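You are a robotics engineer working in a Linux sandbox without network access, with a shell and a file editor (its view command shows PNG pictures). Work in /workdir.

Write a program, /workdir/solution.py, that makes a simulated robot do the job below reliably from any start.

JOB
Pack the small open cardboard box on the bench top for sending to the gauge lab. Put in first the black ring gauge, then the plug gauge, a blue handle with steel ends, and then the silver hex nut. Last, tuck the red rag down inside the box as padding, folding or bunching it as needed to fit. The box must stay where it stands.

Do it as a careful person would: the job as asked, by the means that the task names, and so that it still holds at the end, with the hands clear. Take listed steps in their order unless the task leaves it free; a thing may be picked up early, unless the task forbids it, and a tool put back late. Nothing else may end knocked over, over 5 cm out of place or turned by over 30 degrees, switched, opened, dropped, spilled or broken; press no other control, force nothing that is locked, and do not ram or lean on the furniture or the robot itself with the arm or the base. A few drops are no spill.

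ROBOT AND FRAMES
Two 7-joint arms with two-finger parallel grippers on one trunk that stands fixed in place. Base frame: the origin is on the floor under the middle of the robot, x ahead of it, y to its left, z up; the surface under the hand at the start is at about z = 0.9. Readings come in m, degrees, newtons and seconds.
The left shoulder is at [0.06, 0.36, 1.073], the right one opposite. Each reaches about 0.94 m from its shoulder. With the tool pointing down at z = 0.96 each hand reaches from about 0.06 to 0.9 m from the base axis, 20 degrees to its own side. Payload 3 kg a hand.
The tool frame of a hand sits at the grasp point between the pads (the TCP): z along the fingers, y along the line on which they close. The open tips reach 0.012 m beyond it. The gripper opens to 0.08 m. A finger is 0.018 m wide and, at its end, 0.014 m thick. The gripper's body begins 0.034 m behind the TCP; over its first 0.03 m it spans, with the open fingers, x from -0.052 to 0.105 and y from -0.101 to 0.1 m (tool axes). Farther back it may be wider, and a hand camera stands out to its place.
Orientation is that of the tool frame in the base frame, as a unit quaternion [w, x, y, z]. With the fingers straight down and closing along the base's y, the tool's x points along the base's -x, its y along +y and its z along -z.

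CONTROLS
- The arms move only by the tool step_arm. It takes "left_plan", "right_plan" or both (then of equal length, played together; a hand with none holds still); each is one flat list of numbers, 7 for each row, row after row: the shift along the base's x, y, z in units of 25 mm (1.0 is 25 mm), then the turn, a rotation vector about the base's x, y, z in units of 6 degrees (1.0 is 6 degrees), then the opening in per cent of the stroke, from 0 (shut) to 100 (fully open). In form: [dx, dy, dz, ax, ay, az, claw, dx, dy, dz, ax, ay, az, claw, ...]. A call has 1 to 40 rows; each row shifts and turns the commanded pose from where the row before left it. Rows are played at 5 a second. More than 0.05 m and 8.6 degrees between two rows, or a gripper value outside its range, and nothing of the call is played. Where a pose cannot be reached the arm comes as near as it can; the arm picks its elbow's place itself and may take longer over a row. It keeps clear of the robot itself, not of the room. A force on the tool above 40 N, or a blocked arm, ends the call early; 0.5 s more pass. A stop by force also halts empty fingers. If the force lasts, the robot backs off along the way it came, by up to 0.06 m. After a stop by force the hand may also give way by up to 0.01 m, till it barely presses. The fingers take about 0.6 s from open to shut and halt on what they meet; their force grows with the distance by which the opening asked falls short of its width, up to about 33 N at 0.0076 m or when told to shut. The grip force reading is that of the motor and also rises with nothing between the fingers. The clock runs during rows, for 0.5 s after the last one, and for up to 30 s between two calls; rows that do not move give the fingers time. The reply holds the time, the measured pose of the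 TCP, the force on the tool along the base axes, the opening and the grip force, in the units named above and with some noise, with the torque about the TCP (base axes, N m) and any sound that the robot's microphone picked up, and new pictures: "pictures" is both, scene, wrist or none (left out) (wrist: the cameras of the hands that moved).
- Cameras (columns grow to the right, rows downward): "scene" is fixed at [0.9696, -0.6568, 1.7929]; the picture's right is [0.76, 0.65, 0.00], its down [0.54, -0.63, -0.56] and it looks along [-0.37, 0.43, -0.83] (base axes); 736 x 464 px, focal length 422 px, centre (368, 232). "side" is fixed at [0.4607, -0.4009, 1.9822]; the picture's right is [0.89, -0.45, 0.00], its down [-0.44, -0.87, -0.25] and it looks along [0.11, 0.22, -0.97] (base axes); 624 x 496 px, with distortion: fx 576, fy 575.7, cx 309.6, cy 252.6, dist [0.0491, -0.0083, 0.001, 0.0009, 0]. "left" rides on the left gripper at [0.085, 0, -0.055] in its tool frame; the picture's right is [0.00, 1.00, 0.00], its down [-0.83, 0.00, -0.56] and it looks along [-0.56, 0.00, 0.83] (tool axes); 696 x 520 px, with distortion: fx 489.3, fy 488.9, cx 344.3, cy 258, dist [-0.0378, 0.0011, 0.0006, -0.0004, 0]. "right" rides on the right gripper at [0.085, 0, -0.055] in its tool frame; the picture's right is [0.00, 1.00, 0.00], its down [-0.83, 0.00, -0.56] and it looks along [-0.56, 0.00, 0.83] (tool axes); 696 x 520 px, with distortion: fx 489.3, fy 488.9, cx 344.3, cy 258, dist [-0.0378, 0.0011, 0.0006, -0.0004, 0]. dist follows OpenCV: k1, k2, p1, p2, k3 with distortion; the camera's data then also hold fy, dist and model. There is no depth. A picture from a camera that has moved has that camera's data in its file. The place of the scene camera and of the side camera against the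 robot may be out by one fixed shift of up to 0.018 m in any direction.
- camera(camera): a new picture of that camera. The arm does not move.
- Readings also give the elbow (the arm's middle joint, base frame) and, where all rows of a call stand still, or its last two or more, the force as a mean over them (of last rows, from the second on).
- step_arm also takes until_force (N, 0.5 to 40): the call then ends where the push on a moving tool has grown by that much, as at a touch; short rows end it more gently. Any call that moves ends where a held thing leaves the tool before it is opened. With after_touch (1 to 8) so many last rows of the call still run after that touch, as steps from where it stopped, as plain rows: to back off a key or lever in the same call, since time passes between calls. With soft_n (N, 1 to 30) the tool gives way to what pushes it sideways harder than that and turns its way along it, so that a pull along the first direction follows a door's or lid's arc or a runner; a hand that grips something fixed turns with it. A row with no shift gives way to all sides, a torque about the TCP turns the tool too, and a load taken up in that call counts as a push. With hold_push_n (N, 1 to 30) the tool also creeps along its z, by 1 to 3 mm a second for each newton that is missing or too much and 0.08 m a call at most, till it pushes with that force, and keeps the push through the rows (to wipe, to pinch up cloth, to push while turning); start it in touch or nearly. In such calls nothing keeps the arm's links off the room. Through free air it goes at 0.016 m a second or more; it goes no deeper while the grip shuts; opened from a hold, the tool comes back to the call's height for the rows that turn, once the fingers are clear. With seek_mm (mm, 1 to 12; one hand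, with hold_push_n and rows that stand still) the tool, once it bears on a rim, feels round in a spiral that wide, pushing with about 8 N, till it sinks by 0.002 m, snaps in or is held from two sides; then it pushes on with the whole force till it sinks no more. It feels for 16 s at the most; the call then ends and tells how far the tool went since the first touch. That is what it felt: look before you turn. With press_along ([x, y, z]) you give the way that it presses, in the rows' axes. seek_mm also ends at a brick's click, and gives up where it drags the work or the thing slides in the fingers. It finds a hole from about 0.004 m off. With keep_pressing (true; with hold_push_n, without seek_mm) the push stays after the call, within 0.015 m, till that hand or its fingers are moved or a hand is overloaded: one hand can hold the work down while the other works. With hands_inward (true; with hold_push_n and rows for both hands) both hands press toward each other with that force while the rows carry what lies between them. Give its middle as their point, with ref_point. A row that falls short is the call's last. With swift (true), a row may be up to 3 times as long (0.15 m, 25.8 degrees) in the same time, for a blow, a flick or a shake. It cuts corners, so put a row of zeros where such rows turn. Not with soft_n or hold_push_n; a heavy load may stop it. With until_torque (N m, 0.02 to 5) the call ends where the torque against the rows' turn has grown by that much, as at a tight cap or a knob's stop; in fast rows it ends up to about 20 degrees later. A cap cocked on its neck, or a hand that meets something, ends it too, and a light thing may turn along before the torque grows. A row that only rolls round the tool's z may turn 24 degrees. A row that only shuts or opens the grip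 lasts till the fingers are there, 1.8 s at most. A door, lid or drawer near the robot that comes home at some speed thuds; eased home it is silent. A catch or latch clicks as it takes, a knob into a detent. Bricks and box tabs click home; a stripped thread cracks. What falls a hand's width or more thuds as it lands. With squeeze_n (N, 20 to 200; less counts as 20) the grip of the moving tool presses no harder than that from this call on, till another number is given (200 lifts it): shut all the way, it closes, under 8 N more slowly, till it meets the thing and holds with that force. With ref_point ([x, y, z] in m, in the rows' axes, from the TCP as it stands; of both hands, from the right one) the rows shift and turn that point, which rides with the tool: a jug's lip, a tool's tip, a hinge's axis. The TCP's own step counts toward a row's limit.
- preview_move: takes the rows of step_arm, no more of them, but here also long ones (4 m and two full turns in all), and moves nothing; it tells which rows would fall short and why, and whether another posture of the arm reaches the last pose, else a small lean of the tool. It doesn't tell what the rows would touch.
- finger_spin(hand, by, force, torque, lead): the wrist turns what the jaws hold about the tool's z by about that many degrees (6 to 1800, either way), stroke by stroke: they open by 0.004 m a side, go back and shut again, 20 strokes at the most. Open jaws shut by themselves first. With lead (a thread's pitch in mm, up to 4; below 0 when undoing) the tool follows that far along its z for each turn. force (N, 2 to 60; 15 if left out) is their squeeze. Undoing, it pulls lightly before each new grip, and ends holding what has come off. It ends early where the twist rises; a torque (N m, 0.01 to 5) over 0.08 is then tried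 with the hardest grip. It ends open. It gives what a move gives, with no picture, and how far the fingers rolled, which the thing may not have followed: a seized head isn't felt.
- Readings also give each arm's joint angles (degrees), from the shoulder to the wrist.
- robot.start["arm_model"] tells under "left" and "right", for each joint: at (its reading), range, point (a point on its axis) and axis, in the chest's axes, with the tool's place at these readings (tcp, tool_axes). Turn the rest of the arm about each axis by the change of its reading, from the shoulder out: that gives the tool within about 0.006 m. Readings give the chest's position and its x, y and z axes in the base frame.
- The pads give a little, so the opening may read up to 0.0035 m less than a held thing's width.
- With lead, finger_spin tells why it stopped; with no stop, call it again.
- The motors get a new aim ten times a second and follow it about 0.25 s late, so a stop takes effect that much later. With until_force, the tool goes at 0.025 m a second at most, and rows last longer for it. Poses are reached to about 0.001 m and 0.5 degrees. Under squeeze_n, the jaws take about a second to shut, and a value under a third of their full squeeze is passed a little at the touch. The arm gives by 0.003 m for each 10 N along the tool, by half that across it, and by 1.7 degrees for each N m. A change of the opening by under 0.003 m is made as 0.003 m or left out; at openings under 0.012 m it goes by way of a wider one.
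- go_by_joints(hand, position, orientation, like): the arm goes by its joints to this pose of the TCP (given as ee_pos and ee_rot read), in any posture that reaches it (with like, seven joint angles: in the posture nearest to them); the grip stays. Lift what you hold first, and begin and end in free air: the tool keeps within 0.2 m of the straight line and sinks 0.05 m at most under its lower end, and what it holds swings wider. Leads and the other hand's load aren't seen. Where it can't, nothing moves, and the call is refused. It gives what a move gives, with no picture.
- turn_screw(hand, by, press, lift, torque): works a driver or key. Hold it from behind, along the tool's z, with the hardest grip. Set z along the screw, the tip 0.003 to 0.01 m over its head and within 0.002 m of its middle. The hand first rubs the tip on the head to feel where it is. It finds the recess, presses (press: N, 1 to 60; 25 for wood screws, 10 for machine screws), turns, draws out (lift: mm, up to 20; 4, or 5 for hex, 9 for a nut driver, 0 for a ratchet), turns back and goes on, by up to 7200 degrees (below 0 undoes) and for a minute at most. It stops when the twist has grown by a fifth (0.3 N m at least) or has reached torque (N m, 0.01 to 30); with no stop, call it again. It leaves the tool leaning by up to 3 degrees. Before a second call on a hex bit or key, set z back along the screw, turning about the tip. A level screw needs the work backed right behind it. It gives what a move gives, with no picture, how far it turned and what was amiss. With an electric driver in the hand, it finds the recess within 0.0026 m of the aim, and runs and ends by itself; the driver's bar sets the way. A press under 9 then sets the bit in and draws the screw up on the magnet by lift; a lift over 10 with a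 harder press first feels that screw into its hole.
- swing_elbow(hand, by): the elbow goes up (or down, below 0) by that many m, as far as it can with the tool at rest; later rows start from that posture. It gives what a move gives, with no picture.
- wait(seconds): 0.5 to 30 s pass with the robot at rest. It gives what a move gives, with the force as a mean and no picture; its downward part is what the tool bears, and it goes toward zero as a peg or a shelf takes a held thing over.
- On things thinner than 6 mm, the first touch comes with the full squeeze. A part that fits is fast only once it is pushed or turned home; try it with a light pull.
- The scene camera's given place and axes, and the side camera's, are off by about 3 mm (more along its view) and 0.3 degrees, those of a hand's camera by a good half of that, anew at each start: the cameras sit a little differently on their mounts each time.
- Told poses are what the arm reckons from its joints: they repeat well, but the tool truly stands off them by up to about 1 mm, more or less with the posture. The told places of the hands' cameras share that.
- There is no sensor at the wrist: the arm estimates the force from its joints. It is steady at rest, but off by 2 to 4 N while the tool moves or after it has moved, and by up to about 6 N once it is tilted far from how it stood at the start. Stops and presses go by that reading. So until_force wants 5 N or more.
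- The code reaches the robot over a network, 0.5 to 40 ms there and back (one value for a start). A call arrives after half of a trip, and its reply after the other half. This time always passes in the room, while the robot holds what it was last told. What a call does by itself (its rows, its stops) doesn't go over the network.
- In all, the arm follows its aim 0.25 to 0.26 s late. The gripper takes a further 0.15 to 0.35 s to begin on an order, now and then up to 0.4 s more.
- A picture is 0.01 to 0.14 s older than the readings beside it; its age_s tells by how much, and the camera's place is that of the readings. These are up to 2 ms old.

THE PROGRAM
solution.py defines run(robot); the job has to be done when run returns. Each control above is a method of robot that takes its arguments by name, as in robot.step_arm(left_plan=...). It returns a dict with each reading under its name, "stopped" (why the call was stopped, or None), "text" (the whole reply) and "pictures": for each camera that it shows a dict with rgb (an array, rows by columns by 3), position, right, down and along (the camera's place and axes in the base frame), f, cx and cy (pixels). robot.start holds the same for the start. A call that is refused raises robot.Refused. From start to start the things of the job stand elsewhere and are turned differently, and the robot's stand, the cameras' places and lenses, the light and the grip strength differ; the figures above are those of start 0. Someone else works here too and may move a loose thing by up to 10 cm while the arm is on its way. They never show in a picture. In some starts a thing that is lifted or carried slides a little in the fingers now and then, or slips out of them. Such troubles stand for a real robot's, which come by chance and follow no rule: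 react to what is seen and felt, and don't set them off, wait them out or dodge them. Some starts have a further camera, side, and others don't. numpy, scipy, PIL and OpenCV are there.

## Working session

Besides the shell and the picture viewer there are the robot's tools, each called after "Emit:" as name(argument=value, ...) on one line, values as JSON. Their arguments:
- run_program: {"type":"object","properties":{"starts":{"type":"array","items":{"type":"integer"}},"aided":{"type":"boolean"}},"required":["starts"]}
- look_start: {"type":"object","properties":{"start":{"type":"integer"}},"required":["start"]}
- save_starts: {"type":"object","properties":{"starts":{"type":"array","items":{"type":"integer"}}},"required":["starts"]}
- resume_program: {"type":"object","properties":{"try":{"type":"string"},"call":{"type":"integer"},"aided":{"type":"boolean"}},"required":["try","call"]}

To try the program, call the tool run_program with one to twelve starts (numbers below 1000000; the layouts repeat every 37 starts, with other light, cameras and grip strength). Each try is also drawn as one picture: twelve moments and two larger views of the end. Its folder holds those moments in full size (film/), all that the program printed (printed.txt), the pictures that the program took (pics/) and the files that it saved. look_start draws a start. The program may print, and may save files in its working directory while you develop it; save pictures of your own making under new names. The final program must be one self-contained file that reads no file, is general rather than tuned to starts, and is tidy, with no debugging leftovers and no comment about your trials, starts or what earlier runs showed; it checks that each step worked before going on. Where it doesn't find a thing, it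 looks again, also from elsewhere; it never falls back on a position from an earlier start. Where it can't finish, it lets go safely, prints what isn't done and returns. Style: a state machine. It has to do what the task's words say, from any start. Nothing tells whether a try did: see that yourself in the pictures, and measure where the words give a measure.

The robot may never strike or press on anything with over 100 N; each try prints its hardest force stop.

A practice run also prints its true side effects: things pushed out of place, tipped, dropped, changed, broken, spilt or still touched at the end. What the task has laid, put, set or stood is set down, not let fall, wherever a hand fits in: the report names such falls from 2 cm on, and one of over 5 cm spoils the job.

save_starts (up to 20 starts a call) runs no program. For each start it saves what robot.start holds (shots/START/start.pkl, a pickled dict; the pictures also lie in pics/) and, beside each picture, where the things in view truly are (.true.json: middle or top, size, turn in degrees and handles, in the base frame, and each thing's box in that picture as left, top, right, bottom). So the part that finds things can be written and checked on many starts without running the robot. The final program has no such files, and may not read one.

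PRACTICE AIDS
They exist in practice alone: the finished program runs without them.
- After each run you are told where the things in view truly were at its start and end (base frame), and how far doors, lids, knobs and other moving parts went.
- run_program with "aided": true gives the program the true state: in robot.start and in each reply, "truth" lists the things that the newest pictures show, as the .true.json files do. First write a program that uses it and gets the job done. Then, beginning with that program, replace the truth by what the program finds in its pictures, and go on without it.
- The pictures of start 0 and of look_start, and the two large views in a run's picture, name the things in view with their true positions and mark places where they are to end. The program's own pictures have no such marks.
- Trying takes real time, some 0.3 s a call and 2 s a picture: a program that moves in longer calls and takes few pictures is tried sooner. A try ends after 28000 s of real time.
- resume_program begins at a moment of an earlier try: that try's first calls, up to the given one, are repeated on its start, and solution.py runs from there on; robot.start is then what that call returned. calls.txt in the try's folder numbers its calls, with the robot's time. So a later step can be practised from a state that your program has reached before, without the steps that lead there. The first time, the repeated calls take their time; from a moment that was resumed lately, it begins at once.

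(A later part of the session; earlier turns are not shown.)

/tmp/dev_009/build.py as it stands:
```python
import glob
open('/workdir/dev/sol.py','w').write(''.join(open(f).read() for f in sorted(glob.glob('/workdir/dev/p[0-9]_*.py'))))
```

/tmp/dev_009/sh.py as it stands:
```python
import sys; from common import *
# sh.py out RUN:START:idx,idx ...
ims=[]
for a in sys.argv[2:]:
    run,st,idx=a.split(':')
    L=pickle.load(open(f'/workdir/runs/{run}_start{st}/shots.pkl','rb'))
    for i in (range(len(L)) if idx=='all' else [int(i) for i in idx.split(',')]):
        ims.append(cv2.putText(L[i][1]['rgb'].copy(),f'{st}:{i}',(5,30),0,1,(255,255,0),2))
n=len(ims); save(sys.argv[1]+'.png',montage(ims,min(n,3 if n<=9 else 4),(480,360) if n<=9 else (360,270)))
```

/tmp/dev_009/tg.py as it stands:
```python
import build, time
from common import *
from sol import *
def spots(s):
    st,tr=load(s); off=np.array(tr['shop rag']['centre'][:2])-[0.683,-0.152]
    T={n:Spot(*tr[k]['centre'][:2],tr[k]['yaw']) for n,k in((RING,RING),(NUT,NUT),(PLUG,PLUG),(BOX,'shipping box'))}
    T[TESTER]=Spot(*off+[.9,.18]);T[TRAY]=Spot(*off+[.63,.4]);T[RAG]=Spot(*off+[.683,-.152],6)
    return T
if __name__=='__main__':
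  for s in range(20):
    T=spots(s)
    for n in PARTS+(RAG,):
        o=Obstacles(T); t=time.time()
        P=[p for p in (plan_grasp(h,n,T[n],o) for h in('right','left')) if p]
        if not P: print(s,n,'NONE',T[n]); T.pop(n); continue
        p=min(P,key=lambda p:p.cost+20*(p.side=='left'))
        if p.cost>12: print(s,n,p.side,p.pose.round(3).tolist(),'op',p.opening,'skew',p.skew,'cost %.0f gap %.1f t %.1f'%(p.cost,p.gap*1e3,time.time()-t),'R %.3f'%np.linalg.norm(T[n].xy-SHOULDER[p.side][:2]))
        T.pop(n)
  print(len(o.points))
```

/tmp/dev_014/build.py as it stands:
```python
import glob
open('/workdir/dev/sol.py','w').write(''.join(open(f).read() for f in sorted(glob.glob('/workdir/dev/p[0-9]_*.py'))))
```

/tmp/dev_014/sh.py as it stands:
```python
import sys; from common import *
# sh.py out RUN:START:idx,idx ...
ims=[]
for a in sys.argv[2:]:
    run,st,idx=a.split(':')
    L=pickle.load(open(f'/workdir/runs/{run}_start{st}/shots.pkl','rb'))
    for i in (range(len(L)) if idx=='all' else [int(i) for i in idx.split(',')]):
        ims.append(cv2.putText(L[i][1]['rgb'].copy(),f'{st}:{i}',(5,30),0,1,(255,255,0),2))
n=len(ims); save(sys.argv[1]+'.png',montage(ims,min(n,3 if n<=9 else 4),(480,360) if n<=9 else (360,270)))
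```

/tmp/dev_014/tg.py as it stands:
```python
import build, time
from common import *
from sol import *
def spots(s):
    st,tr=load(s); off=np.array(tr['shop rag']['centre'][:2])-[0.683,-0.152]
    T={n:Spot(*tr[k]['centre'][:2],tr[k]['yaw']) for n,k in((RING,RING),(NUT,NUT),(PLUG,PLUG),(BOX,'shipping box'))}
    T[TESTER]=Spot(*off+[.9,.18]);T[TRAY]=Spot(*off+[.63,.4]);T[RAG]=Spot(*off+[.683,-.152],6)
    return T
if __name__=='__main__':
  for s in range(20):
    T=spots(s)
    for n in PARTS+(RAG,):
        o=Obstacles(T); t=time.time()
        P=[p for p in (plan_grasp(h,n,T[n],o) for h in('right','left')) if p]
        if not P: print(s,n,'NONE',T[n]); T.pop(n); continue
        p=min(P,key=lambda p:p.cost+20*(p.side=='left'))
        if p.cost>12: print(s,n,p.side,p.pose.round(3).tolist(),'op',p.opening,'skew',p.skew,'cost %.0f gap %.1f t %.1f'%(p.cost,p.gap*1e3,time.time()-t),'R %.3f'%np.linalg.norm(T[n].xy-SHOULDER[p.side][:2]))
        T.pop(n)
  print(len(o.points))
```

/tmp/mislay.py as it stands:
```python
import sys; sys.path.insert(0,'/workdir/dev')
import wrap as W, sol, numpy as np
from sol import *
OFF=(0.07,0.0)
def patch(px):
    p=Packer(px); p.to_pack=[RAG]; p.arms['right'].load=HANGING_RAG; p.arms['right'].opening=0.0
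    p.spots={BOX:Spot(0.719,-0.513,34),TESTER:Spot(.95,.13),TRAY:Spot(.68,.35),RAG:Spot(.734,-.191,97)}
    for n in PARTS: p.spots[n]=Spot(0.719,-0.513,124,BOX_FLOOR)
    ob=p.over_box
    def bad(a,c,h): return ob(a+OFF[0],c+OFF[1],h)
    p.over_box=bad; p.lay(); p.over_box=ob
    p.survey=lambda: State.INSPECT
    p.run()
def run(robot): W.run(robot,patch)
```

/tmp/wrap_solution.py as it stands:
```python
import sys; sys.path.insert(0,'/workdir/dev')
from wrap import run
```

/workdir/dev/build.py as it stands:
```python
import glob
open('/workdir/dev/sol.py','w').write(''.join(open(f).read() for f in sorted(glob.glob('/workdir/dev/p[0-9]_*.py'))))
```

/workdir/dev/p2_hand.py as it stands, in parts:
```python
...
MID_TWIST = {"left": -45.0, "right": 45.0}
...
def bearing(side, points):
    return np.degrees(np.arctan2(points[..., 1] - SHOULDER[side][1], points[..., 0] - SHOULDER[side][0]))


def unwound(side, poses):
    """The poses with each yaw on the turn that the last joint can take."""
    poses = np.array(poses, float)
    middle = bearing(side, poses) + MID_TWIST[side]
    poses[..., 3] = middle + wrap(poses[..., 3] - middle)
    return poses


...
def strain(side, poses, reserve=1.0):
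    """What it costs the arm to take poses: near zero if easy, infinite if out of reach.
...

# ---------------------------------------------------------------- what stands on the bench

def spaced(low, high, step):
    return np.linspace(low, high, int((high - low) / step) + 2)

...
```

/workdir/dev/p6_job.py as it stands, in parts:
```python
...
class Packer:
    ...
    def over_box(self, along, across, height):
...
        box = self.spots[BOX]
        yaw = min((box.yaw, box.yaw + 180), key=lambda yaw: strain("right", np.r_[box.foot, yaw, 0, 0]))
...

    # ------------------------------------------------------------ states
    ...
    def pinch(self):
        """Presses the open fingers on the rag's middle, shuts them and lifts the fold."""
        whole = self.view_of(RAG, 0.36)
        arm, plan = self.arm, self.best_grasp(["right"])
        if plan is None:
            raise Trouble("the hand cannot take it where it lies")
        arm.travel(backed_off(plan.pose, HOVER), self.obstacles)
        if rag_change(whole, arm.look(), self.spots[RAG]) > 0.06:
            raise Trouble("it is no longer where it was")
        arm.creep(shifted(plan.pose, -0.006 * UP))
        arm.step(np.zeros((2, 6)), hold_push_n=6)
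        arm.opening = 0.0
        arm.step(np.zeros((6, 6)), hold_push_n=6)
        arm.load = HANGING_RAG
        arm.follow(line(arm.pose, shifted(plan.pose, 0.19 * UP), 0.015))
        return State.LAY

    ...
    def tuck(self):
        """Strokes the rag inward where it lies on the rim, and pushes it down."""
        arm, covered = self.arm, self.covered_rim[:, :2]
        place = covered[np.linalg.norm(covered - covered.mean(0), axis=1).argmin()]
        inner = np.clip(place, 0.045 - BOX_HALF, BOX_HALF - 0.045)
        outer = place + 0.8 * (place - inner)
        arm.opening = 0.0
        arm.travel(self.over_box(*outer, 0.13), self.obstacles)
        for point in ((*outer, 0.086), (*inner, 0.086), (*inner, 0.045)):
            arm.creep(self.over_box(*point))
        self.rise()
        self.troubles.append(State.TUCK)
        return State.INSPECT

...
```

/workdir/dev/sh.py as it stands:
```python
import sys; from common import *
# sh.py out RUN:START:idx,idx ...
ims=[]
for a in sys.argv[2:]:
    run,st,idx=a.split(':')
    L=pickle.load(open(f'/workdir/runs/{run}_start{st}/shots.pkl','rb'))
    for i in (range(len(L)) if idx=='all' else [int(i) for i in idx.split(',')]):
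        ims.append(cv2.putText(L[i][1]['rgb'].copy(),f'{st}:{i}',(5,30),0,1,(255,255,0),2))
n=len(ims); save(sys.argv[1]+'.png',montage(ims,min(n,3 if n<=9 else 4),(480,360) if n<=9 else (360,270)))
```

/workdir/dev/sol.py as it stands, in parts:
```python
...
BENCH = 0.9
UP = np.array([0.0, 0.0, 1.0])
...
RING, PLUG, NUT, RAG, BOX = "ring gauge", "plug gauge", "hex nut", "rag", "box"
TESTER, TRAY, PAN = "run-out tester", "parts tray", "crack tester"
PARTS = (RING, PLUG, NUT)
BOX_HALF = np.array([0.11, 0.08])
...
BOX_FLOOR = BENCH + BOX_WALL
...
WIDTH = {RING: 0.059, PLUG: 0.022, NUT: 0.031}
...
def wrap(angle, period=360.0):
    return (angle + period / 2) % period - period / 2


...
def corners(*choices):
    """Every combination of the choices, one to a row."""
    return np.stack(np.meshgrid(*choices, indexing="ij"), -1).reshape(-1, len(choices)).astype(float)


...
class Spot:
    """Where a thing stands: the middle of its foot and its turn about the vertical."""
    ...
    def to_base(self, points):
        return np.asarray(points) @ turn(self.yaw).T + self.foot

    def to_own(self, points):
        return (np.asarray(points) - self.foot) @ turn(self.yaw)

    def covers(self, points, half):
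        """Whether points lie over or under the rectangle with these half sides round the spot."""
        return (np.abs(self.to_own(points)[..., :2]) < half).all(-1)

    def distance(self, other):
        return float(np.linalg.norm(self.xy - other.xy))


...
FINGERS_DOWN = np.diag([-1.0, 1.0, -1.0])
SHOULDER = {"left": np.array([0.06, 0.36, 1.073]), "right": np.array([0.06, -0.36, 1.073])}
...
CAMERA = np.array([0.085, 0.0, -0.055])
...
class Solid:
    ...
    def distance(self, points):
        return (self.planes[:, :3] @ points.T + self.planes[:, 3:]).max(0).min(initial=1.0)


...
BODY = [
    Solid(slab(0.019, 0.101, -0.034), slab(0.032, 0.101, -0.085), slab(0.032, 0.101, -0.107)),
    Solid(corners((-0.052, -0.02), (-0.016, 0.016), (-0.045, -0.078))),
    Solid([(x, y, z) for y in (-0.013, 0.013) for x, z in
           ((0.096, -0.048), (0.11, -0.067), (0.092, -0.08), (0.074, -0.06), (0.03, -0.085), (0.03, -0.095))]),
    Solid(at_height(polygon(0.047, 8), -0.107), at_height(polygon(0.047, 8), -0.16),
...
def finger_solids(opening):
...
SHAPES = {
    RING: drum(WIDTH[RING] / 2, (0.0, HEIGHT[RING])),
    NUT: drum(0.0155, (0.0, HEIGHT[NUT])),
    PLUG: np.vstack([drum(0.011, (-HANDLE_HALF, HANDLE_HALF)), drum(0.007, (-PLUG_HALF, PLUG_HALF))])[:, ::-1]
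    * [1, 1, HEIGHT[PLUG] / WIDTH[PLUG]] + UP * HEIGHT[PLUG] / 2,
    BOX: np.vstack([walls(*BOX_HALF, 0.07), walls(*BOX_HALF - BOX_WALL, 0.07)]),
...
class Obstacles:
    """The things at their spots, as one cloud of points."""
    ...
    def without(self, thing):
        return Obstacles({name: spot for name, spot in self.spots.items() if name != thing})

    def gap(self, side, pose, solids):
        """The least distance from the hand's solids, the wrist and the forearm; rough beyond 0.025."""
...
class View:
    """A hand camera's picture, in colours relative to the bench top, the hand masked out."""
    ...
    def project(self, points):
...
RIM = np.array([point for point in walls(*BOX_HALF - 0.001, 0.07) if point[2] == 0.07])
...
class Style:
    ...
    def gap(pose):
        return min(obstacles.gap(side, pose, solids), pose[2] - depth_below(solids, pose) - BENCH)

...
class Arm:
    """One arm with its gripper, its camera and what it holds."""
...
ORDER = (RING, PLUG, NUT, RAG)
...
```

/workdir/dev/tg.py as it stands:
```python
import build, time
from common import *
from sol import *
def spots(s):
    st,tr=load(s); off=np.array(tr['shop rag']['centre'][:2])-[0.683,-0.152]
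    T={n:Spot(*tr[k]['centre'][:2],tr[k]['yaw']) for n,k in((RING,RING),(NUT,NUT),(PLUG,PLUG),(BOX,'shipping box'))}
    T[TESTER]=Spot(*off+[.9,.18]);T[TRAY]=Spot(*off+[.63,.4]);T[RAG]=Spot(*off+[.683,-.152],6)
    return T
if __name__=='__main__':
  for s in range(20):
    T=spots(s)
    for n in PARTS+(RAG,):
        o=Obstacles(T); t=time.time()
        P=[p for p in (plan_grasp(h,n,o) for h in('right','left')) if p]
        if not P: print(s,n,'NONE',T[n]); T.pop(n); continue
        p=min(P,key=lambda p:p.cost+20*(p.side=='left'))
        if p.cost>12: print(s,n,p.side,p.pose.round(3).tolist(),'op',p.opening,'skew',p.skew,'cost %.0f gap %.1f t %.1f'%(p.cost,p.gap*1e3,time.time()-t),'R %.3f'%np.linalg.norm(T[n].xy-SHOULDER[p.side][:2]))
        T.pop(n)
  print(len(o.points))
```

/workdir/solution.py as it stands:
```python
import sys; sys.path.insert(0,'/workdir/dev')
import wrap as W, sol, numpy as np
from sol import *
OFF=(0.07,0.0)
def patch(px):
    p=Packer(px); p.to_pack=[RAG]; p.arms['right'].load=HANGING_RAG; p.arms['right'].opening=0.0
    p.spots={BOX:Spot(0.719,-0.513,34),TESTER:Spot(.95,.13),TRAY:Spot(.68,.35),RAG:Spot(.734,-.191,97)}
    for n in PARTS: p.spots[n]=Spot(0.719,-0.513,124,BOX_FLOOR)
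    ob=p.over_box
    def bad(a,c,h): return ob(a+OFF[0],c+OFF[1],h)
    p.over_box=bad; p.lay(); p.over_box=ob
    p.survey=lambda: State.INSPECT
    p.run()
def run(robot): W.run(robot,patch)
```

```bash
cd /workdir; grep -v "see box\|pic" runs/017_start15/log.txt | cut -c1-130 | head -42; cd dev; python sh.py o 017:15:0,1,2,3,4,5,6,7,8
```

```text
LAY ['rag'] cpu 0
    1 227.3 r 16  [0.768, -0.4621, 1.1499] F [0.1, 0.1, 0.8] w 0.0026 q [-12, 33, 6, 60, -3, 88, -41] el -0.01 
    2 235.2 r 37  [0.7965, -0.5035, 0.9699] F [-0.7, 0.7, 2.3] w 0.0026 q [-14, 43, 5, 69, -4, 68, -44] el -0.01 
    3 236.9 r 6 {'until_force': 7.0} [0.7967, -0.5029, 0.9441] F [-0.1, -0.4, 2.2] w 0.0026 q [-14, 44, 4, 71, -4, 65, -43] el -0.
    4 238.5 r 3  [0.7967, -0.503, 0.9442] F [0.1, 0.4, 1.5] w 0.0135 q [-14, 44, 5, 71, -3, 64, -43] el -0.01 
    5 241.2 r 11  [0.7963, -0.5025, 1.02] F [-0.9, 0.4, 0.3] w 0.0135 q [-14, 41, 5, 65, -3, 73, -43] el -0.01 
INSPECT ['rag'] cpu 0
    6 243.9 r 11  [0.6652, -0.5009, 1.1287] F [-1.0, -0.2, 0.9] w 0.0799 q [-11, 15, -2, 90, 0, 81, -1] el 0.00 
      TRUTH rag [0.732, -0.188, 1.054] -> [0.785, -0.5, 0.933] None None 0.976 
    8 247.4 r 13  [0.7225, -0.5084, 1.1334] F [-1.2, 1.0, 1.0] w 0.0799 q [-9, 33, 2, 61, -18, 97, -54] el 0.02 
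    10 252.2 r 20  [0.7128, -0.5125, 1.1351] F [1.9, -1.0, 0.1] w 0.0799 q [-28, 9, 16, 104, -3, 47, -178] el -0.01 
      see rag 0.49 [ 0.815 -0.496] 26 err [29.7  4. ] 0.0 tilt None
      see rag 0.41 [ 0.799 -0.488] 38 err [14.2 12.2] 0.0 tilt None
      see rag 0.34 [ 0.785 -0.494] 40 err [-0.1  6.5] 0.0 tilt None
TUCK ['rag'] cpu 2
rag: there is no free way for the right hand
RECOVER ['rag'] cpu 2
    12 254.0 r 3  [0.7129, -0.5125, 1.1351] F [1.9, -1.0, 0.1] w 0.0799 q [-28, 9, 16, 104, -3, 47, -178] el -0.01 
SEARCH ['rag'] cpu 2
    13 260.6 r 30  [0.7299, -0.4845, 1.1272] F [1.0, 0.2, 0.3] w 0.0799 q [-8, 28, -3, 70, 1, 87, -1] el 0.00 
      see rag 0.45 [ 0.805 -0.5  ] 18 err [19.6  0.1] 0.0 tilt None
INSPECT ['rag'] cpu 2
    15 262.4 r 6  [0.6641, -0.4991, 1.1274] F [-0.9, 0.1, 0.1] w 0.0799 q [-9, 14, -4, 90, 1, 80, -1] el 0.00 
    17 265.6 r 13  [0.7225, -0.508, 1.134] F [0.3, -1.1, 0.8] w 0.0799 q [-8, 34, 0, 60, -17, 98, -55] el 0.02 
    19 270.1 r 20  [0.7137, -0.5119, 1.1342] F [0.8, -1.8, -0.3] w 0.0799 q [-26, 10, 14, 104, -3, 47, -178] el -0.01 
      see rag 0.49 [ 0.815 -0.496] 18 err [29.8  3.7] 0.0 tilt None
      see rag 0.41 [ 0.799 -0.488] 37 err [13.6 11.5] 0.0 tilt None
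      see rag 0.34 [ 0.785 -0.494] 38 err [0.  6.4] 0.0 tilt None
TUCK ['rag'] cpu 2
rag: there is no free way for the right hand
RECOVER ['rag'] cpu 3
    21 271.9 r 3  [0.7137, -0.5118, 1.1341] F [0.8, -1.7, -0.2] w 0.0799 q [-26, 10, 14, 104, -3, 47, -178] el -0.01 
SEARCH ['rag'] cpu 3
    22 278.4 r 30  [0.7308, -0.4842, 1.1286] F [-0.5, -1.3, 1.0] w 0.0799 q [-9, 28, -2, 70, 1, 87, 0] el 0.00 
      see rag 0.45 [ 0.805 -0.5  ] 26 err [19.6 -0.3] 0.0 tilt None
INSPECT ['rag'] cpu 3
    24 280.2 r 6  [0.6634, -0.4995, 1.128] F [0.4, 0.0, 1.8] w 0.0799 q [-10, 14, -3, 91, 1, 80, -1] el 0.00 
    26 283.4 r 13  [0.7221, -0.5086, 1.1344] F [-1.2, 0.7, -0.1] w 0.0799 q [-8, 33, 2, 61, -17, 98, -55] el 0.02 
    28 288.0 r 20  [0.7109, -0.5122, 1.1347] F [1.8, -0.7, 0.6] w 0.0799 q [-26, 9, 14, 105, -3, 46, -178] el -0.01 
      see rag 0.49 [ 0.815 -0.496] 18 err [29.8  4.2] 0.0 tilt None
      see rag 0.41 [ 0.799 -0.488] 36 err [14.  11.7] 0.0 tilt None
      see rag 0.34 [ 0.785 -0.494] 39 err [0.4 6.4] 0.0 tilt None
```

View /workdir/view/o.png

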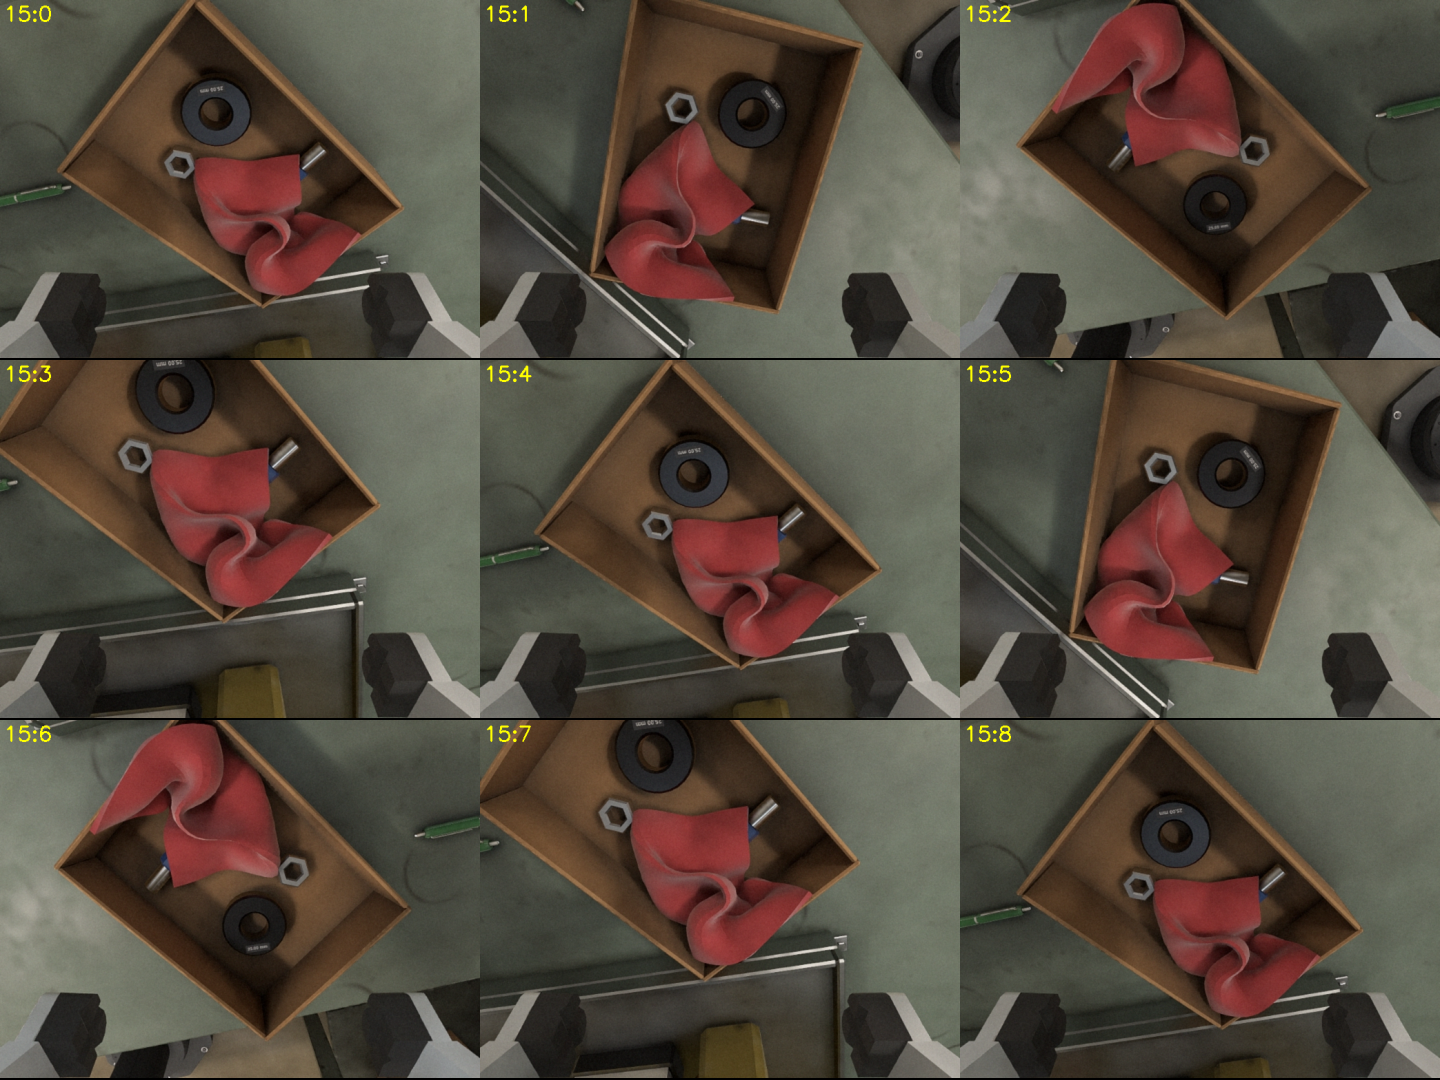

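```bash
cd /workdir/dev; python - <<'E'
from tg import *
for s in range(20):
    T=spots(s); off=T[TESTER].xy-[.9,.18]; b=T[BOX]
    print(s,off.round(2),'box',(b.xy-off).round(3),round(b.yaw),'R %.3f'%np.linalg.norm(b.xy-SHOULDER['right'][:2]),' ',*[(T[n].xy-off).round(2) for n in PARTS])
E
```

```text
0 [0. 0.] box [ 0.67  -0.478] -122 R 0.621   [0.69 0.18] [ 0.84 -0.06] [0.57 0.1 ]
1 [ 0.1 -0.1] box [ 0.657 -0.448] -4 R 0.722   [0.77 0.17] [ 0.76 -0.01] [0.57 0.1 ]
2 [ 0.05 -0.05] box [ 0.728 -0.464] 86 R 0.734   [0.63 0.13] [0.85 0.  ] [0.78 0.07]
3 [ 0.05 -0.05] box [ 0.676 -0.406] 96 R 0.672   [0.67 0.15] [0.72 0.03] [0.52 0.08]
4 [ 0.05 -0.1 ] box [ 0.664 -0.373] 1 R 0.664   [0.57 0.06] [0.8 0.1] [ 0.53 -0.01]
5 [ 0.1 -0.1] box [ 0.624 -0.503] 169 R 0.707   [0.8 0.2] [0.65 0.21] [0.77 0.33]
6 [0.1 0. ] box [ 0.584 -0.453] 76 R 0.631   [0.7  0.18] [0.81 0.04] [ 0.54 -0.02]
7 [-0.  0.] box [ 0.655 -0.472] -74 R 0.604   [0.71 0.18] [0.79 0.07] [0.62 0.21]
8 [ 0.1 -0.1] box [ 0.588 -0.39 ] -1 R 0.640   [0.72 0.17] [ 0.84 -0.1 ] [0.54 0.23]
9 [-0.   -0.05] box [ 0.647 -0.471] -60 R 0.608   [0.71 0.14] [0.64 0.02] [0.75 0.04]
10 [ 0.05 -0.1 ] box [ 0.659 -0.527] 2 R 0.702   [0.74 0.01] [0.66 0.22] [0.74 0.12]
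11 [ 0.1  -0.05] box [ 0.639 -0.493] -22 R 0.703   [ 0.53 -0.03] [0.76 0.2 ] [0.62 0.16]
12 [ 0.05 -0.05] box [ 0.581 -0.441] 2 R 0.586   [0.62 0.12] [ 0.85 -0.16] [0.81 0.11]
13 [ 0.05 -0.05] box [ 0.72 -0.41] 78 R 0.717   [0.62 0.08] [0.74 0.1 ] [0.81 0.21]
14 [ 0.05 -0.05] box [ 0.684 -0.435] -5 R 0.685   [0.6  0.16] [0.81 0.05] [0.68 0.01]
15 [ 0.05 -0.05] box [ 0.669 -0.463] 34 R 0.677   [0.81 0.05] [ 0.69 -0.03] [0.52 0.2 ]
16 [ 0.05 -0.05] box [ 0.624 -0.409] 146 R 0.622   [0.85 0.01] [0.8  0.18] [ 0.55 -0.02]
17 [ 0.1  -0.05] box [ 0.636 -0.408] 60 R 0.683   [0.54 0.05] [ 0.86 -0.1 ] [0.75 0.06]
18 [0.05 0.  ] box [ 0.61  -0.477] -171 R 0.611   [ 0.86 -0.04] [0.72 0.08] [0.77 0.26]
19 [0.05 0.  ] box [ 0.652 -0.443] -126 R 0.646   [0.68 0.17] [0.76 0.1 ] [0.55 0.18]
```

```bash
cd /workdir/dev; python - <<'E'
def sub(f,a,b,c=1):
    s=open(f).read(); assert s.count(a)>=1,(f,a); open(f,'w').write(s.replace(a,b,c))
sub('p2_hand.py','''

# ---------------------------------------------------------------- what stands on the bench
''','''

def leaned(side, pose):
    """The pose with the hand leaned no more than it takes to bring it within easy reach."""
    leans = corners([0], [0], [0], [0], range(-40, 41, 2), range(-40, 41, 2))
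    return pose + leans[np.argmin(strain(side, pose + leans) + np.linalg.norm(leans, axis=1))]


# ---------------------------------------------------------------- what stands on the bench
''')
sub('p6_job.py','''        """The upright pose at a point of the box's own frame, with the jaws closing across the box."""
        box = self.spots[BOX]
        yaw = min((box.yaw, box.yaw + 180), key=lambda yaw: strain("right", np.r_[box.foot, yaw, 0, 0]))
        return unwound("right", np.r_[box.to_base([along, across, height]), yaw, 0, 0])
''','''        """A pose at a point of the box's own frame, nearly upright, with the jaws closing across the box."""
        box = self.spots[BOX]
        middle = bearing("right", box.foot) + MID_TWIST["right"]
        yaw = middle + wrap(box.yaw - middle, 180)
        return leaned("right", np.r_[box.to_base([along, across, height]), yaw, 0, 0])
''')
E
python build.py
```

```text
(no output)
```

Emit:
resume_program(try="014_start15", call=84, aided=true)

```text
start 15: the program ran to its end; ended at 289 s after 24 calls; force stops 0; side effects: none; picture: runs/018_start15/film.png
truly, at the start (base frame, m): ring gauge middle [0.862, -0.005, 0.91], turned 34.0 degrees; shipping box middle [0.719, -0.513, 0.935], turned 34.0 degrees; plug gauge middle [0.739, -0.077, 0.91], turned -179.0 degrees; hex nut middle [0.57, 0.147, 0.907], turned 146.0 degrees; shop rag middle [0.733, -0.202, 0.901], its own corners [[0.62, -0.113, 0.901], [0.642, -0.309, 0.901], [0.839, -0.288, 0.901], [0.817, -0.092, 0.901]], 100% lying open; shaft middle [0.682, 0.266, 0.915], turned -91.0 degrees
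truly, at the end (base frame, m): ring gauge middle [0.659, -0.516, 0.914], turned -88.0 degrees; shipping box middle [0.705, -0.504, 0.935], turned 40.0 degrees; plug gauge middle [0.744, -0.471, 0.914], turned 129.0 degrees; hex nut middle [0.704, -0.556, 0.911], turned -170.0 degrees; shop rag middle [0.772, -0.49, 0.929], its own corners [[0.821, -0.504, 0.97], [0.743, -0.431, 0.908], [0.747, -0.491, 0.905], [0.812, -0.512, 0.951]], 29% lying open; shaft middle [0.68, 0.433, 0.915], turned -90.0 degrees; shaft middle [0.679, 0.377, 0.915], turned -90.0 degrees; shaft middle [0.678, 0.323, 0.915], turned -90.0 degrees; parts tray middle [0.68, 0.35, 0.912], turned -90.0 degrees; shaft middle [0.682, 0.266, 0.915], turned -91.0 degrees
truly, parts that move: run-out tester crank turns from 0 (shut) to 360 (open) degrees: 0 at the start, 0 to 0 on the way, 0 at the end; run-out tester front roller turns from 0 (shut) to 360 (open) degrees: 0 at the start, 0 to 0 on the way, 0 at the end; run-out tester dial plunger slides from 0 (shut) to 6 (open) mm: -0 at the start, -0 to -0 on the way, -0 at the end; run-out tester rear roller turns from 0 (shut) to 360 (open) degrees: 0 at the start, 0 to 0 on the way, 0 at the end; crack tester power switch turns from 0 (shut) to 70 (open) degrees: -0 at the start, -0 to -0 on the way, -0 at the end; crack tester bath button slides from 0 (shut) to 5 (open) mm: -0 at the start, -0 to -0 on the way, -0 at the end; crack tester shot button slides from 0 (shut) to 5 (open) mm: -0 at the start, -0 to -0 on the way, -0 at the end; wipes drawer slides from 0 (shut) to 368 (open) mm: -0 at the start, -0 to -0 on the way, -0 at the end
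[] rag top 0.97 cpu 3
```

```bash
cd /workdir; grep -v "pic" runs/018_start15/log.txt | cut -c1-150 | sed -n '12,45p'; cd dev; python sh.py o 018:15:0,1,2,3,4,5
```

```text
      see box 0.67 [ 0.718 -0.513] 34 err [-1.8  0.2] -0.4 tilt 0
      miss rag
      see rag 0.39 [ 0.819 -0.519] 169 err [18.   0.9] 0.0 tilt None
      see rag 0.29 [ 0.792 -0.518] 151 err [-9.1  2.2] 0.0 tilt None
TUCK ['rag'] cpu 2
    12 259.7 r 28  [0.8646, -0.5532, 1.0315] F [0.7, -1.2, 1.2] w 0.0 q [-12, 49, -3, 54, 2, 60, -49] el 0.00 
    13 262.2 r 10 {'until_force': 7.0} [0.8645, -0.5529, 0.9853] F [-0.2, -0.3, 0.6] w 0.0 q [-12, 52, -2, 55, 2, 59, -49] el 0.00 
    14 266.4 r 18 {'until_force': 7.0} [0.793, -0.5065, 0.9851] F [-0.2, -0.2, 0.0] w 0.0 q [-10, 42, -2, 70, 2, 69, -45] el 0.00 
    15 268.5 r 9 {'until_force': 7.0} [0.7916, -0.5057, 0.9587] F [0.5, -0.1, 0.2] w 0.0 q [-10, 42, -2, 72, 2, 65, -46] el 0.00 stopped in row 8 (rig
    16 270.3 r 6  [0.7921, -0.5058, 1.0109] F [0.2, -0.4, 0.1] w 0.0 q [-10, 40, -2, 68, 2, 72, -46] el 0.00 
    17 272.0 r 3  [0.7923, -0.5058, 1.0102] F [-0.3, -0.2, 0.5] w 0.0799 q [-10, 40, -2, 68, 1, 72, -46] el 0.00 
INSPECT ['rag'] cpu 2
    18 274.7 r 11  [0.6645, -0.5003, 1.1285] F [-0.1, 0.1, 0.3] w 0.0799 q [-5, 14, -9, 90, 2, 80, -1] el 0.01 
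      TRUTH ring gauge [0.671, -0.519, 0.914] -> [0.659, -0.516, 0.914] -88.0 0  
      TRUTH box [0.72, -0.513, 0.935] -> [0.705, -0.504, 0.935] 40.0 0  
      TRUTH plug gauge [0.758, -0.481, 0.914] -> [0.744, -0.471, 0.914] 129.0 0  
      TRUTH hex nut [0.712, -0.564, 0.911] -> [0.704, -0.556, 0.911] -170.0 0  
      TRUTH rag [0.801, -0.52, 0.948] -> [0.772, -0.49, 0.929] None None 0.97 
    20 277.9 r 13  [0.7215, -0.5087, 1.1341] F [0.6, 0.4, -0.1] w 0.0799 q [-5, 33, -4, 62, -14, 97, -56] el 0.03 
    22 282.5 r 20  [0.7128, -0.5127, 1.1338] F [0.1, -0.1, 0.5] w 0.0799 q [-22, 9, 9, 104, -2, 47, -179] el -0.01 
      see box 0.76 [ 0.703 -0.504] 41 err [-1.8 -0.4] 0.8 tilt 0
      see rag 0.33 [ 0.79  -0.493] 175 err [18.5 -3.5] 0.0 tilt None
      see rag 0.29 [ 0.777 -0.486] 180 err [5.2 4.3] 0.0 tilt None
      see rag 0.26 [ 0.766 -0.487] 162 err [-6.2  3.5] 0.0 tilt None
NEXT ['rag'] cpu 3
FINISH [] cpu 3
    24 289.5 r 29  [0.4507, -0.4504, 1.2205] F [0.4, -0.1, 0.5] w 0.0799 q [-25, -29, 9, 125, 4, 83, -17] el 0.03 
```

View /workdir/view/o.png

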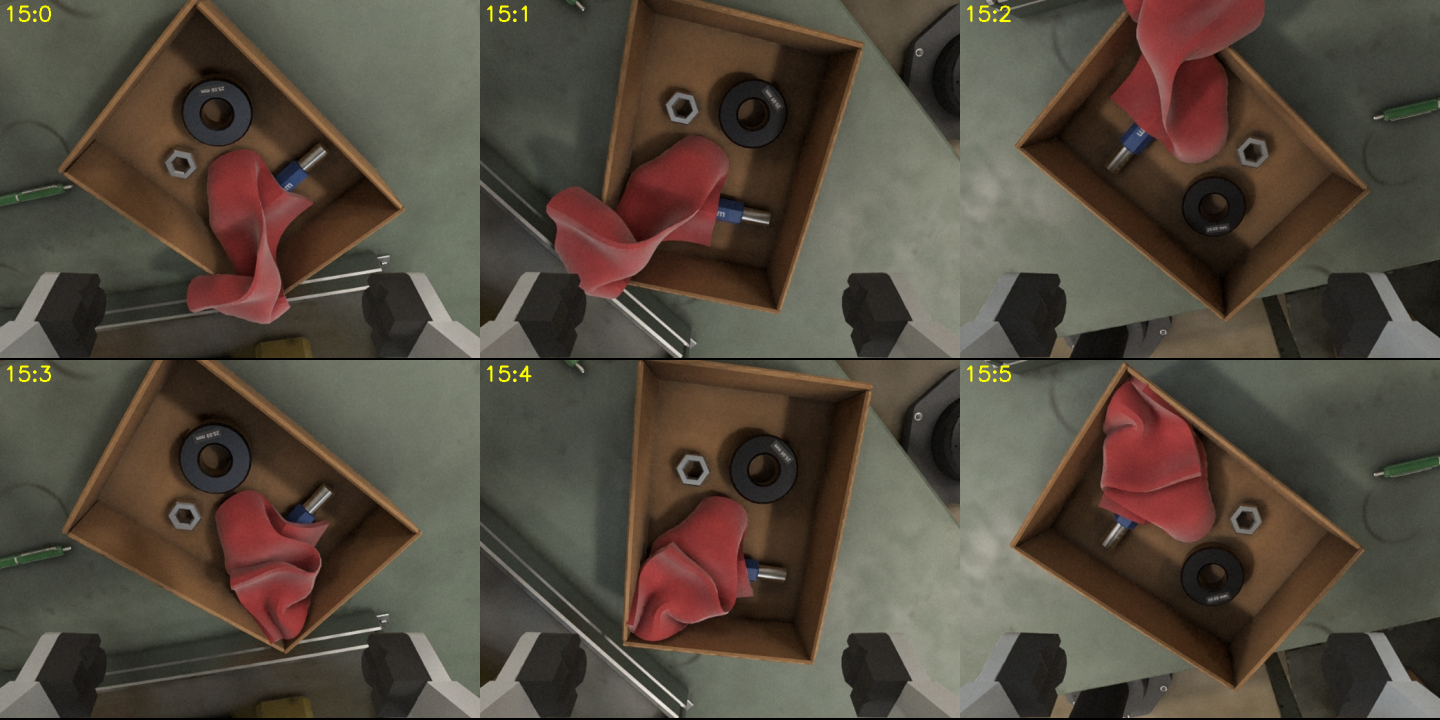

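```bash
cd /workdir/dev; sed -i 's/((\*outer, 0.086), (\*inner, 0.086), (\*inner, 0.045))/((*outer, 0.092), (*inner, 0.092), (*inner, 0.048))/; s/np.clip(place, 0.045 - BOX_HALF, BOX_HALF - 0.045)/np.clip(place, 0.055 - BOX_HALF, BOX_HALF - 0.055)/; s/outer = place + 0.8 \*/outer = place + 0.6 */' p6_job.py; python build.py
```

```text
(no output)
```

Emit:
resume_program(try="014_start15", call=84, aided=true)

```text
start 15: the program ran to its end; ended at 321 s after 36 calls; force stops 0; side effects: none; picture: runs/019_start15/film.png
truly, at the start (base frame, m): ring gauge middle [0.862, -0.005, 0.91], turned 34.0 degrees; shipping box middle [0.719, -0.513, 0.935], turned 34.0 degrees; plug gauge middle [0.739, -0.077, 0.91], turned -179.0 degrees; hex nut middle [0.57, 0.147, 0.907], turned 146.0 degrees; shop rag middle [0.733, -0.202, 0.901], its own corners [[0.62, -0.113, 0.901], [0.642, -0.309, 0.901], [0.839, -0.288, 0.901], [0.817, -0.092, 0.901]], 100% lying open; shaft middle [0.682, 0.266, 0.915], turned -91.0 degrees
truly, at the end (base frame, m): ring gauge middle [0.671, -0.519, 0.914], turned -94.0 degrees; shipping box middle [0.72, -0.513, 0.935], turned 34.0 degrees; plug gauge middle [0.758, -0.481, 0.914], turned 125.0 degrees; hex nut middle [0.712, -0.564, 0.911], turned -176.0 degrees; shop rag middle [0.789, -0.509, 0.928], its own corners [[0.752, -0.491, 0.94], [0.781, -0.454, 0.905], [0.758, -0.514, 0.905], [0.82, -0.537, 0.967]], 26% lying open; shaft middle [0.68, 0.433, 0.915], turned -90.0 degrees; shaft middle [0.679, 0.377, 0.915], turned -90.0 degrees; shaft middle [0.678, 0.323, 0.915], turned -90.0 degrees; parts tray middle [0.68, 0.35, 0.912], turned -90.0 degrees; shaft middle [0.682, 0.266, 0.915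], turned -91.0 degrees
truly, parts that move: run-out tester crank turns from 0 (shut) to 360 (open) degrees: 0 at the start, 0 to 0 on the way, 0 at the end; run-out tester front roller turns from 0 (shut) to 360 (open) degrees: 0 at the start, 0 to 0 on the way, 0 at the end; run-out tester dial plunger slides from 0 (shut) to 6 (open) mm: -0 at the start, -0 to -0 on the way, -0 at the end; run-out tester rear roller turns from 0 (shut) to 360 (open) degrees: 0 at the start, 0 to 0 on the way, 0 at the end; crack tester power switch turns from 0 (shut) to 70 (open) degrees: -0 at the start, -0 to -0 on the way, -0 at the end; crack tester bath button slides from 0 (shut) to 5 (open) mm: -0 at the start, -0 to -0 on the way, -0 at the end; crack tester shot button slides from 0 (shut) to 5 (open) mm: -0 at the start, -0 to -0 on the way, -0 at the end; wipes drawer slides from 0 (shut) to 368 (open) mm: -0 at the start, -0 to -0 on the way, -0 at the end
[] rag top 0.967 cpu 4
```

```bash
cd /workdir; d=$(ls -d runs/*_start15 | tail -1); echo $d; grep -v "pic\|see \|miss" $d/log.txt | cut -c1-130 | sed -n '8,60p' | grep -v " r [0-9]*  \["
```

```text
runs/019_start15
      TRUTH rag [0.732, -0.188, 1.054] -> [0.801, -0.52, 0.948] None None 1.001 
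TUCK ['rag'] cpu 2
    13 261.9 r 8 {'until_force': 7.0} [0.8654, -0.5496, 0.9916] F [0.3, -0.1, 0.4] w 0.0 q [-12, 52, -2, 55, 2, 59, -49] el 0.00 
    14 266.4 r 20 {'until_force': 7.0} [0.7779, -0.5036, 0.9916] F [0.0, -0.7, 0.3] w 0.0 q [-10, 38, -2, 75, 2, 67, -46] el 0.00 
    15 268.8 r 9 {'until_force': 7.0} [0.7774, -0.5036, 0.9488] F [0.6, -0.4, 1.4] w 0.0 q [-10, 40, -2, 78, 2, 62, -46] el 0.00 
INSPECT ['rag'] cpu 2
      TRUTH rag [0.801, -0.52, 0.948] -> [0.792, -0.513, 0.934] None None 0.982 
TUCK ['rag'] cpu 3
    25 292.8 r 8 {'until_force': 7.0} [0.8713, -0.5462, 0.9918] F [1.0, -1.0, 0.9] w 0.0 q [-9, 52, -8, 55, 6, 57, -49] el 0.01 
    26 297.5 r 21 {'until_force': 7.0} [0.7771, -0.5032, 0.9925] F [0.6, -1.1, 0.0] w 0.0 q [-6, 38, -8, 76, 5, 67, -47] el 0.01 
    27 299.8 r 9 {'until_force': 7.0} [0.7778, -0.5052, 0.9496] F [-0.1, -0.4, 2.9] w 0.0 q [-6, 40, -7, 77, 5, 63, -48] el 0.01 
INSPECT ['rag'] cpu 3
      TRUTH rag [0.792, -0.513, 0.934] -> [0.789, -0.509, 0.928] None None 0.967 
NEXT ['rag'] cpu 4
FINISH [] cpu 4
```

```bash
cd /workdir/dev; cp /tmp/wrap_solution.py ../solution.py; cat > mock.py <<'E'
"""kinematic mock: python mock.py first last [v]"""
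import os; os.environ['OMP_NUM_THREADS']=os.environ['OPENBLAS_NUM_THREADS']='1'
import sys, io, contextlib, time, traceback, sol
from sol import *
def free(T,name,s,margin):
    off=T[TESTER].xy-[.9,.18]; p=s.xy-off
    if p[0]<.51 or (p[0]>.85 and .06<p[1]<.3) or (p[0]>.82 and p[1]<-.34) or T[TRAY].covers(s.foot,(.1,.125)): return False
    if name!=BOX and BOX in T and T[BOX].covers(s.foot,BOX_HALF): return False
    return Obstacles(T).without(name).tree.query(s.to_base(SHAPES[name]))[0].min()>margin
def reach(s): return min(np.linalg.norm(s.xy-SHOULDER[h][:2]) for h in SHOULDER)
def layout(rng):
    off=np.array([rng.choice([0,.05,.1]),rng.choice([0,-.05,-.1])])
    T={TESTER:Spot(*off+[.9,.18]),TRAY:Spot(*off+[.63,.4]),RAG:Spot(*off+[.683,-.152],96.5)}
    while BOX not in T:
        s=Spot(*off+rng.normal([.65,-.45],.05),rng.uniform(0,360))
        if free(T,BOX,s,.008) and (s.to_base(SHAPES[BOX])[:,0]-off[0]).min()>.49 and not T[RAG].covers(s.to_base(SHAPES[BOX]),.1).any(): T[BOX]=s
    for n in PARTS:
        while n not in T:
            s=Spot(*off+[rng.uniform(.52,.87),rng.uniform(-.18,.33)],rng.uniform(0,360))
            if reach(s)<.925 and free(T,n,s,.012) and not T[RAG].covers(s.to_base(SHAPES[n]),.1).any(): T[n]=s
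    return T
class Robot:
    class Refused(Exception): pass
    def __init__(s,seed):
        s.rng=np.random.default_rng(seed); s.T=layout(s.rng); s.T0=dict(s.T); s.log=[]; s.held=None; s.order=[]; s.n=0
        s.P={'left':np.array([.648,.184,1.189]),'right':np.array([.582,-.34,1.203])}; s.R={h:FINGERS_DOWN.copy() for h in s.P}; s.w={h:.0801 for h in s.P}
        s.start=s.read(); s.move=s.rng.choice(ORDER) if s.rng.random()<.6 else None; s.slips=s.rng.integers(0,3); s.low={}
    def read(s,stopped=None):
        r={'stopped':stopped}
        for h in s.P:
            x,y,z,w=Rotation.from_matrix(s.R[h]).as_quat(); r|={h+'_ee_pos':s.P[h].copy(),h+'_ee_rot':[w,x,y,z],h+'_grip_width':s.w[h]}
        return r
    def pose(s,h): return np.r_[s.P[h],Rotation.from_matrix(s.R[h]@FINGERS_DOWN).as_euler('ZXY',degrees=True)*[1,1,-1]]
    def drop(s,h,scatter):
        n,loc,ax=s.held; s.held=None
        for i in range(200):
            p=s.P[h]+s.R[h]@loc+s.rng.normal(0,scatter+1e-9,3); a=s.R[h]@ax; yaw=np.degrees(np.arctan2(a[1],a[0]))+s.rng.normal(0,scatter*800)
            inbox=s.T[BOX].covers(p,BOX_HALF); sp=Spot(*p[:2],yaw,BOX_FLOOR if inbox else BENCH)
            if not scatter or inbox or n==RAG or (free(s.T,n,sp,.002) and reach(sp)<.93): break
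            scatter*=1.02
        s.T[n]=sp
        if inbox: s.order.append(n)
    def step_arm(s,until_force=None,hold_push_n=None,**k):
        s.n+=1; (key,rows),=k.items(); h=key[:-5]; rows=np.reshape(rows,(-1,7)); assert 1<=len(rows)<=40
        o=Obstacles(s.T)
        for r in rows:
            if np.linalg.norm(r[:3])*.025>.05 or np.linalg.norm(r[3:6])*6>8.6 or not 0<=r[6]<=100: s.log.append('REFUSED'); raise s.Refused('row')
        for r in rows:
            old=s.P[h],s.R[h]; s.P[h]=s.P[h]+r[:3]*.025; s.R[h]=Rotation.from_rotvec(r[3:6]*6,degrees=True).as_matrix()@s.R[h]
            p=s.pose(h); op=r[6]*.0008
            if not np.isfinite(strain(h,p,-.7)): s.log.append('REACH %s %s'%(STATE[0],p.round(3).tolist())); s.P[h],s.R[h]=old; return s.read()
            if s.held and op>s.w[h]+.003: s.drop(h,0)
            if not s.held:
                if op==0 and s.w[h]>.03:
                    for n in ORDER:
                        if n in s.T and np.linalg.norm(s.T[n].foot+UP*.012-s.P[h])<{PLUG:.035,RAG:.08}.get(n,.012):
                            sp=s.T.pop(n); s.held=(n,s.R[h].T@(sp.foot+UP*.01-s.P[h])*[1,0,1]*(n!=RAG),np.array([-1.,0,0])); s.w[h]=WIDTH.get(n,.0035)-.001; o=Obstacles(s.T); break
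                if not s.held: s.w[h]=op
            if s.move and s.move==STATE[1] and s.move in s.T and np.linalg.norm(s.P[h]-s.T[s.move].foot)<s.rng.uniform(.07,.12):
                n=s.move; s.move=None
                for i in range(50):
                    a=s.rng.uniform(0,7); t=Spot(*s.T[n].xy+s.rng.uniform(.03,.1)*np.array([np.cos(a),np.sin(a)]),s.T[n].yaw+s.rng.normal(0,20))
                    if reach(t)<.925 and (free(s.T,n,t,.005) if n!=RAG else not t.covers(o.points,.1).any() and t.x-s.T[TESTER].x>-.31): s.T[n]=t; o=Obstacles(s.T); break
            if s.held and s.held[0]!=RAG and s.slips and s.P[h][2]>.94 and STATE[0]=='carry' and s.rng.random()<.02: s.slips-=1; s.drop(h,.02); s.w[h]=0
            if STATE[0]=='nudge' and until_force and abs(r[2])<.02:
                pl=s.T[PLUG]; own=pl.to_own(s.P[h])
                if abs(own[0])<.075:
                    e=np.sign(own[0])*.055; a=pl.to_base([e,0,0])+r[:3]*.025; b=pl.to_base([-e,0,0]); d=(a-b)/np.linalg.norm(a-b); s.T[PLUG]=Spot(*(a-d*.055)[:2],np.degrees(np.arctan2(d[1],d[0])))
            elif o.gap(h,p,BODY+finger_solids(round(s.w[h],3)))<-.002 and STATE[0] not in('nudge',):
                s.log.append('HIT %s %s %s'%(STATE[0],STATE[1],'creep' if until_force else 'FAST')); s.P[h],s.R[h]=old; return s.read('force')
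        return s.read()
STATE=[None,None]
def look(arm):
    R=arm.robot; F=R.R[arm.side]
    v=View.__new__(View); v.origin=R.P[arm.side]+F@CAMERA; v.axes=np.array([[0,1,0],[-.83,0,-.56],[-.56,0,.83]])@F.T; v.camera=dict(f=489,cx=344,cy=258); v.R=R; v.T=dict(R.T); return v
def fake_find(v,name,near,rch):
    s=v.T.get(name)
    if s is None or np.abs(s.xy-near.xy).max()>rch+(.05 if name==RAG else 0): return []
    u=v.project(s.foot); m=60 if name in(BOX,TESTER,TRAY) else 25
    if not(m<u[0]<696-m and m<u[1]<520-m): return []
    if name==PLUG and s.z==BOX_FLOOR and near.z==BENCH and False: return []
    g=v.R.rng; return [(1-np.linalg.norm(u-[344,258])/1000,Spot(*s.xy+g.normal(0,.001,2),s.yaw+g.normal(0,.4),near.z))]
Arm.look=look; sol.find=fake_find; sol.shows_box=lambda v,b:True; sol.find_stray=lambda *a:[]
sol.rag_change=lambda a,b,r:a.T[RAG].distance(b.T[RAG])*5; sol.rag_on_rim=lambda v,b:RIM[:0]
SEQ=[]
for st in State:
    n=st.name.lower()
    if hasattr(Packer,n):
        def mk(n,f):
            def g(self): STATE[:]=n,self.thing; SEQ.append(n[:3]); return f(self)
            return g
        setattr(Packer,n,mk(n,getattr(Packer,n)))
if __name__=='__main__':
  for seed in (range(int(sys.argv[1]),int(sys.argv[2])) if len(sys.argv)>2 else map(int,sys.argv[1].split(','))):
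    R=Robot(seed); out=io.StringIO(); SEQ.clear(); t=time.time()
    with contextlib.redirect_stdout(out):
        try: run(R)
        except Exception: print('CRASH',traceback.format_exc()[-400:])
    L=out.getvalue().splitlines(); ok=R.order==list(ORDER) and not any('not packed' in l for l in L)
    odd=sorted({l for l in L if not any(k in l for k in('no longer','not between','not under'))}|set(R.log))
    print(seed,'ok' if ok else 'FAIL',len(SEQ),'t%.0f'%(time.time()-t),odd or '',flush=True)
    if len(sys.argv)==2: print(' '.join(SEQ)); print(L); print({n:(round(s.x,3),round(s.y,3),round(s.yaw)) for n,s in R.T.items()})
E
timeout 500 python mock.py 0 12
```

```text
0 ok 47 t11 ['REACH pinch [0.823, -0.236, 1.091, 9.626, 0.0, -0.0]']
1 ok 34 t12 
2 ok 32 t9 
3 ok 36 t11 
4 ok 34 t11 
5 ok 34 t10 
6 ok 28 t10 
7 ok 28 t7 
8 ok 30 t9 
9 ok 30 t8 
10 ok 42 t14 
11 ok 30 t11 
```

```bash
cd /workdir/dev; sed -i 's/arm.follow(line(arm.pose, shifted(plan.pose, 0.19 \* UP), 0.015))/arm.follow(line(arm.pose, leaned(arm.side, shifted(plan.pose, 0.19 * UP)), 0.015))/' p6_job.py; python build.py; (timeout 570 python mock.py 12 60 > /tmp/m1.txt &  timeout 570 python mock.py 60 108 > /tmp/m2.txt; wait); cat /tmp/m1.txt /tmp/m2.txt | wc -l; cat /tmp/m1.txt /tmp/m2.txt | grep "FAIL\|\[" | cut -c1-260
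```

```text
92
15 ok 49 t11 ['hex nut: no hand can take it where it lies']
```

```bash
cd /workdir/dev; cp sol.py /tmp/sol_mock.py; mkdir -p /tmp/mk; cp sol.py mock.py /tmp/mk/; cd /tmp/mk; nohup nice -n 19 python mock.py 108 700 > /tmp/m3.txt 2>&1 &
cat /workdir/solution.py
```

```text
import sys; sys.path.insert(0,'/workdir/dev')
from wrap import run
```

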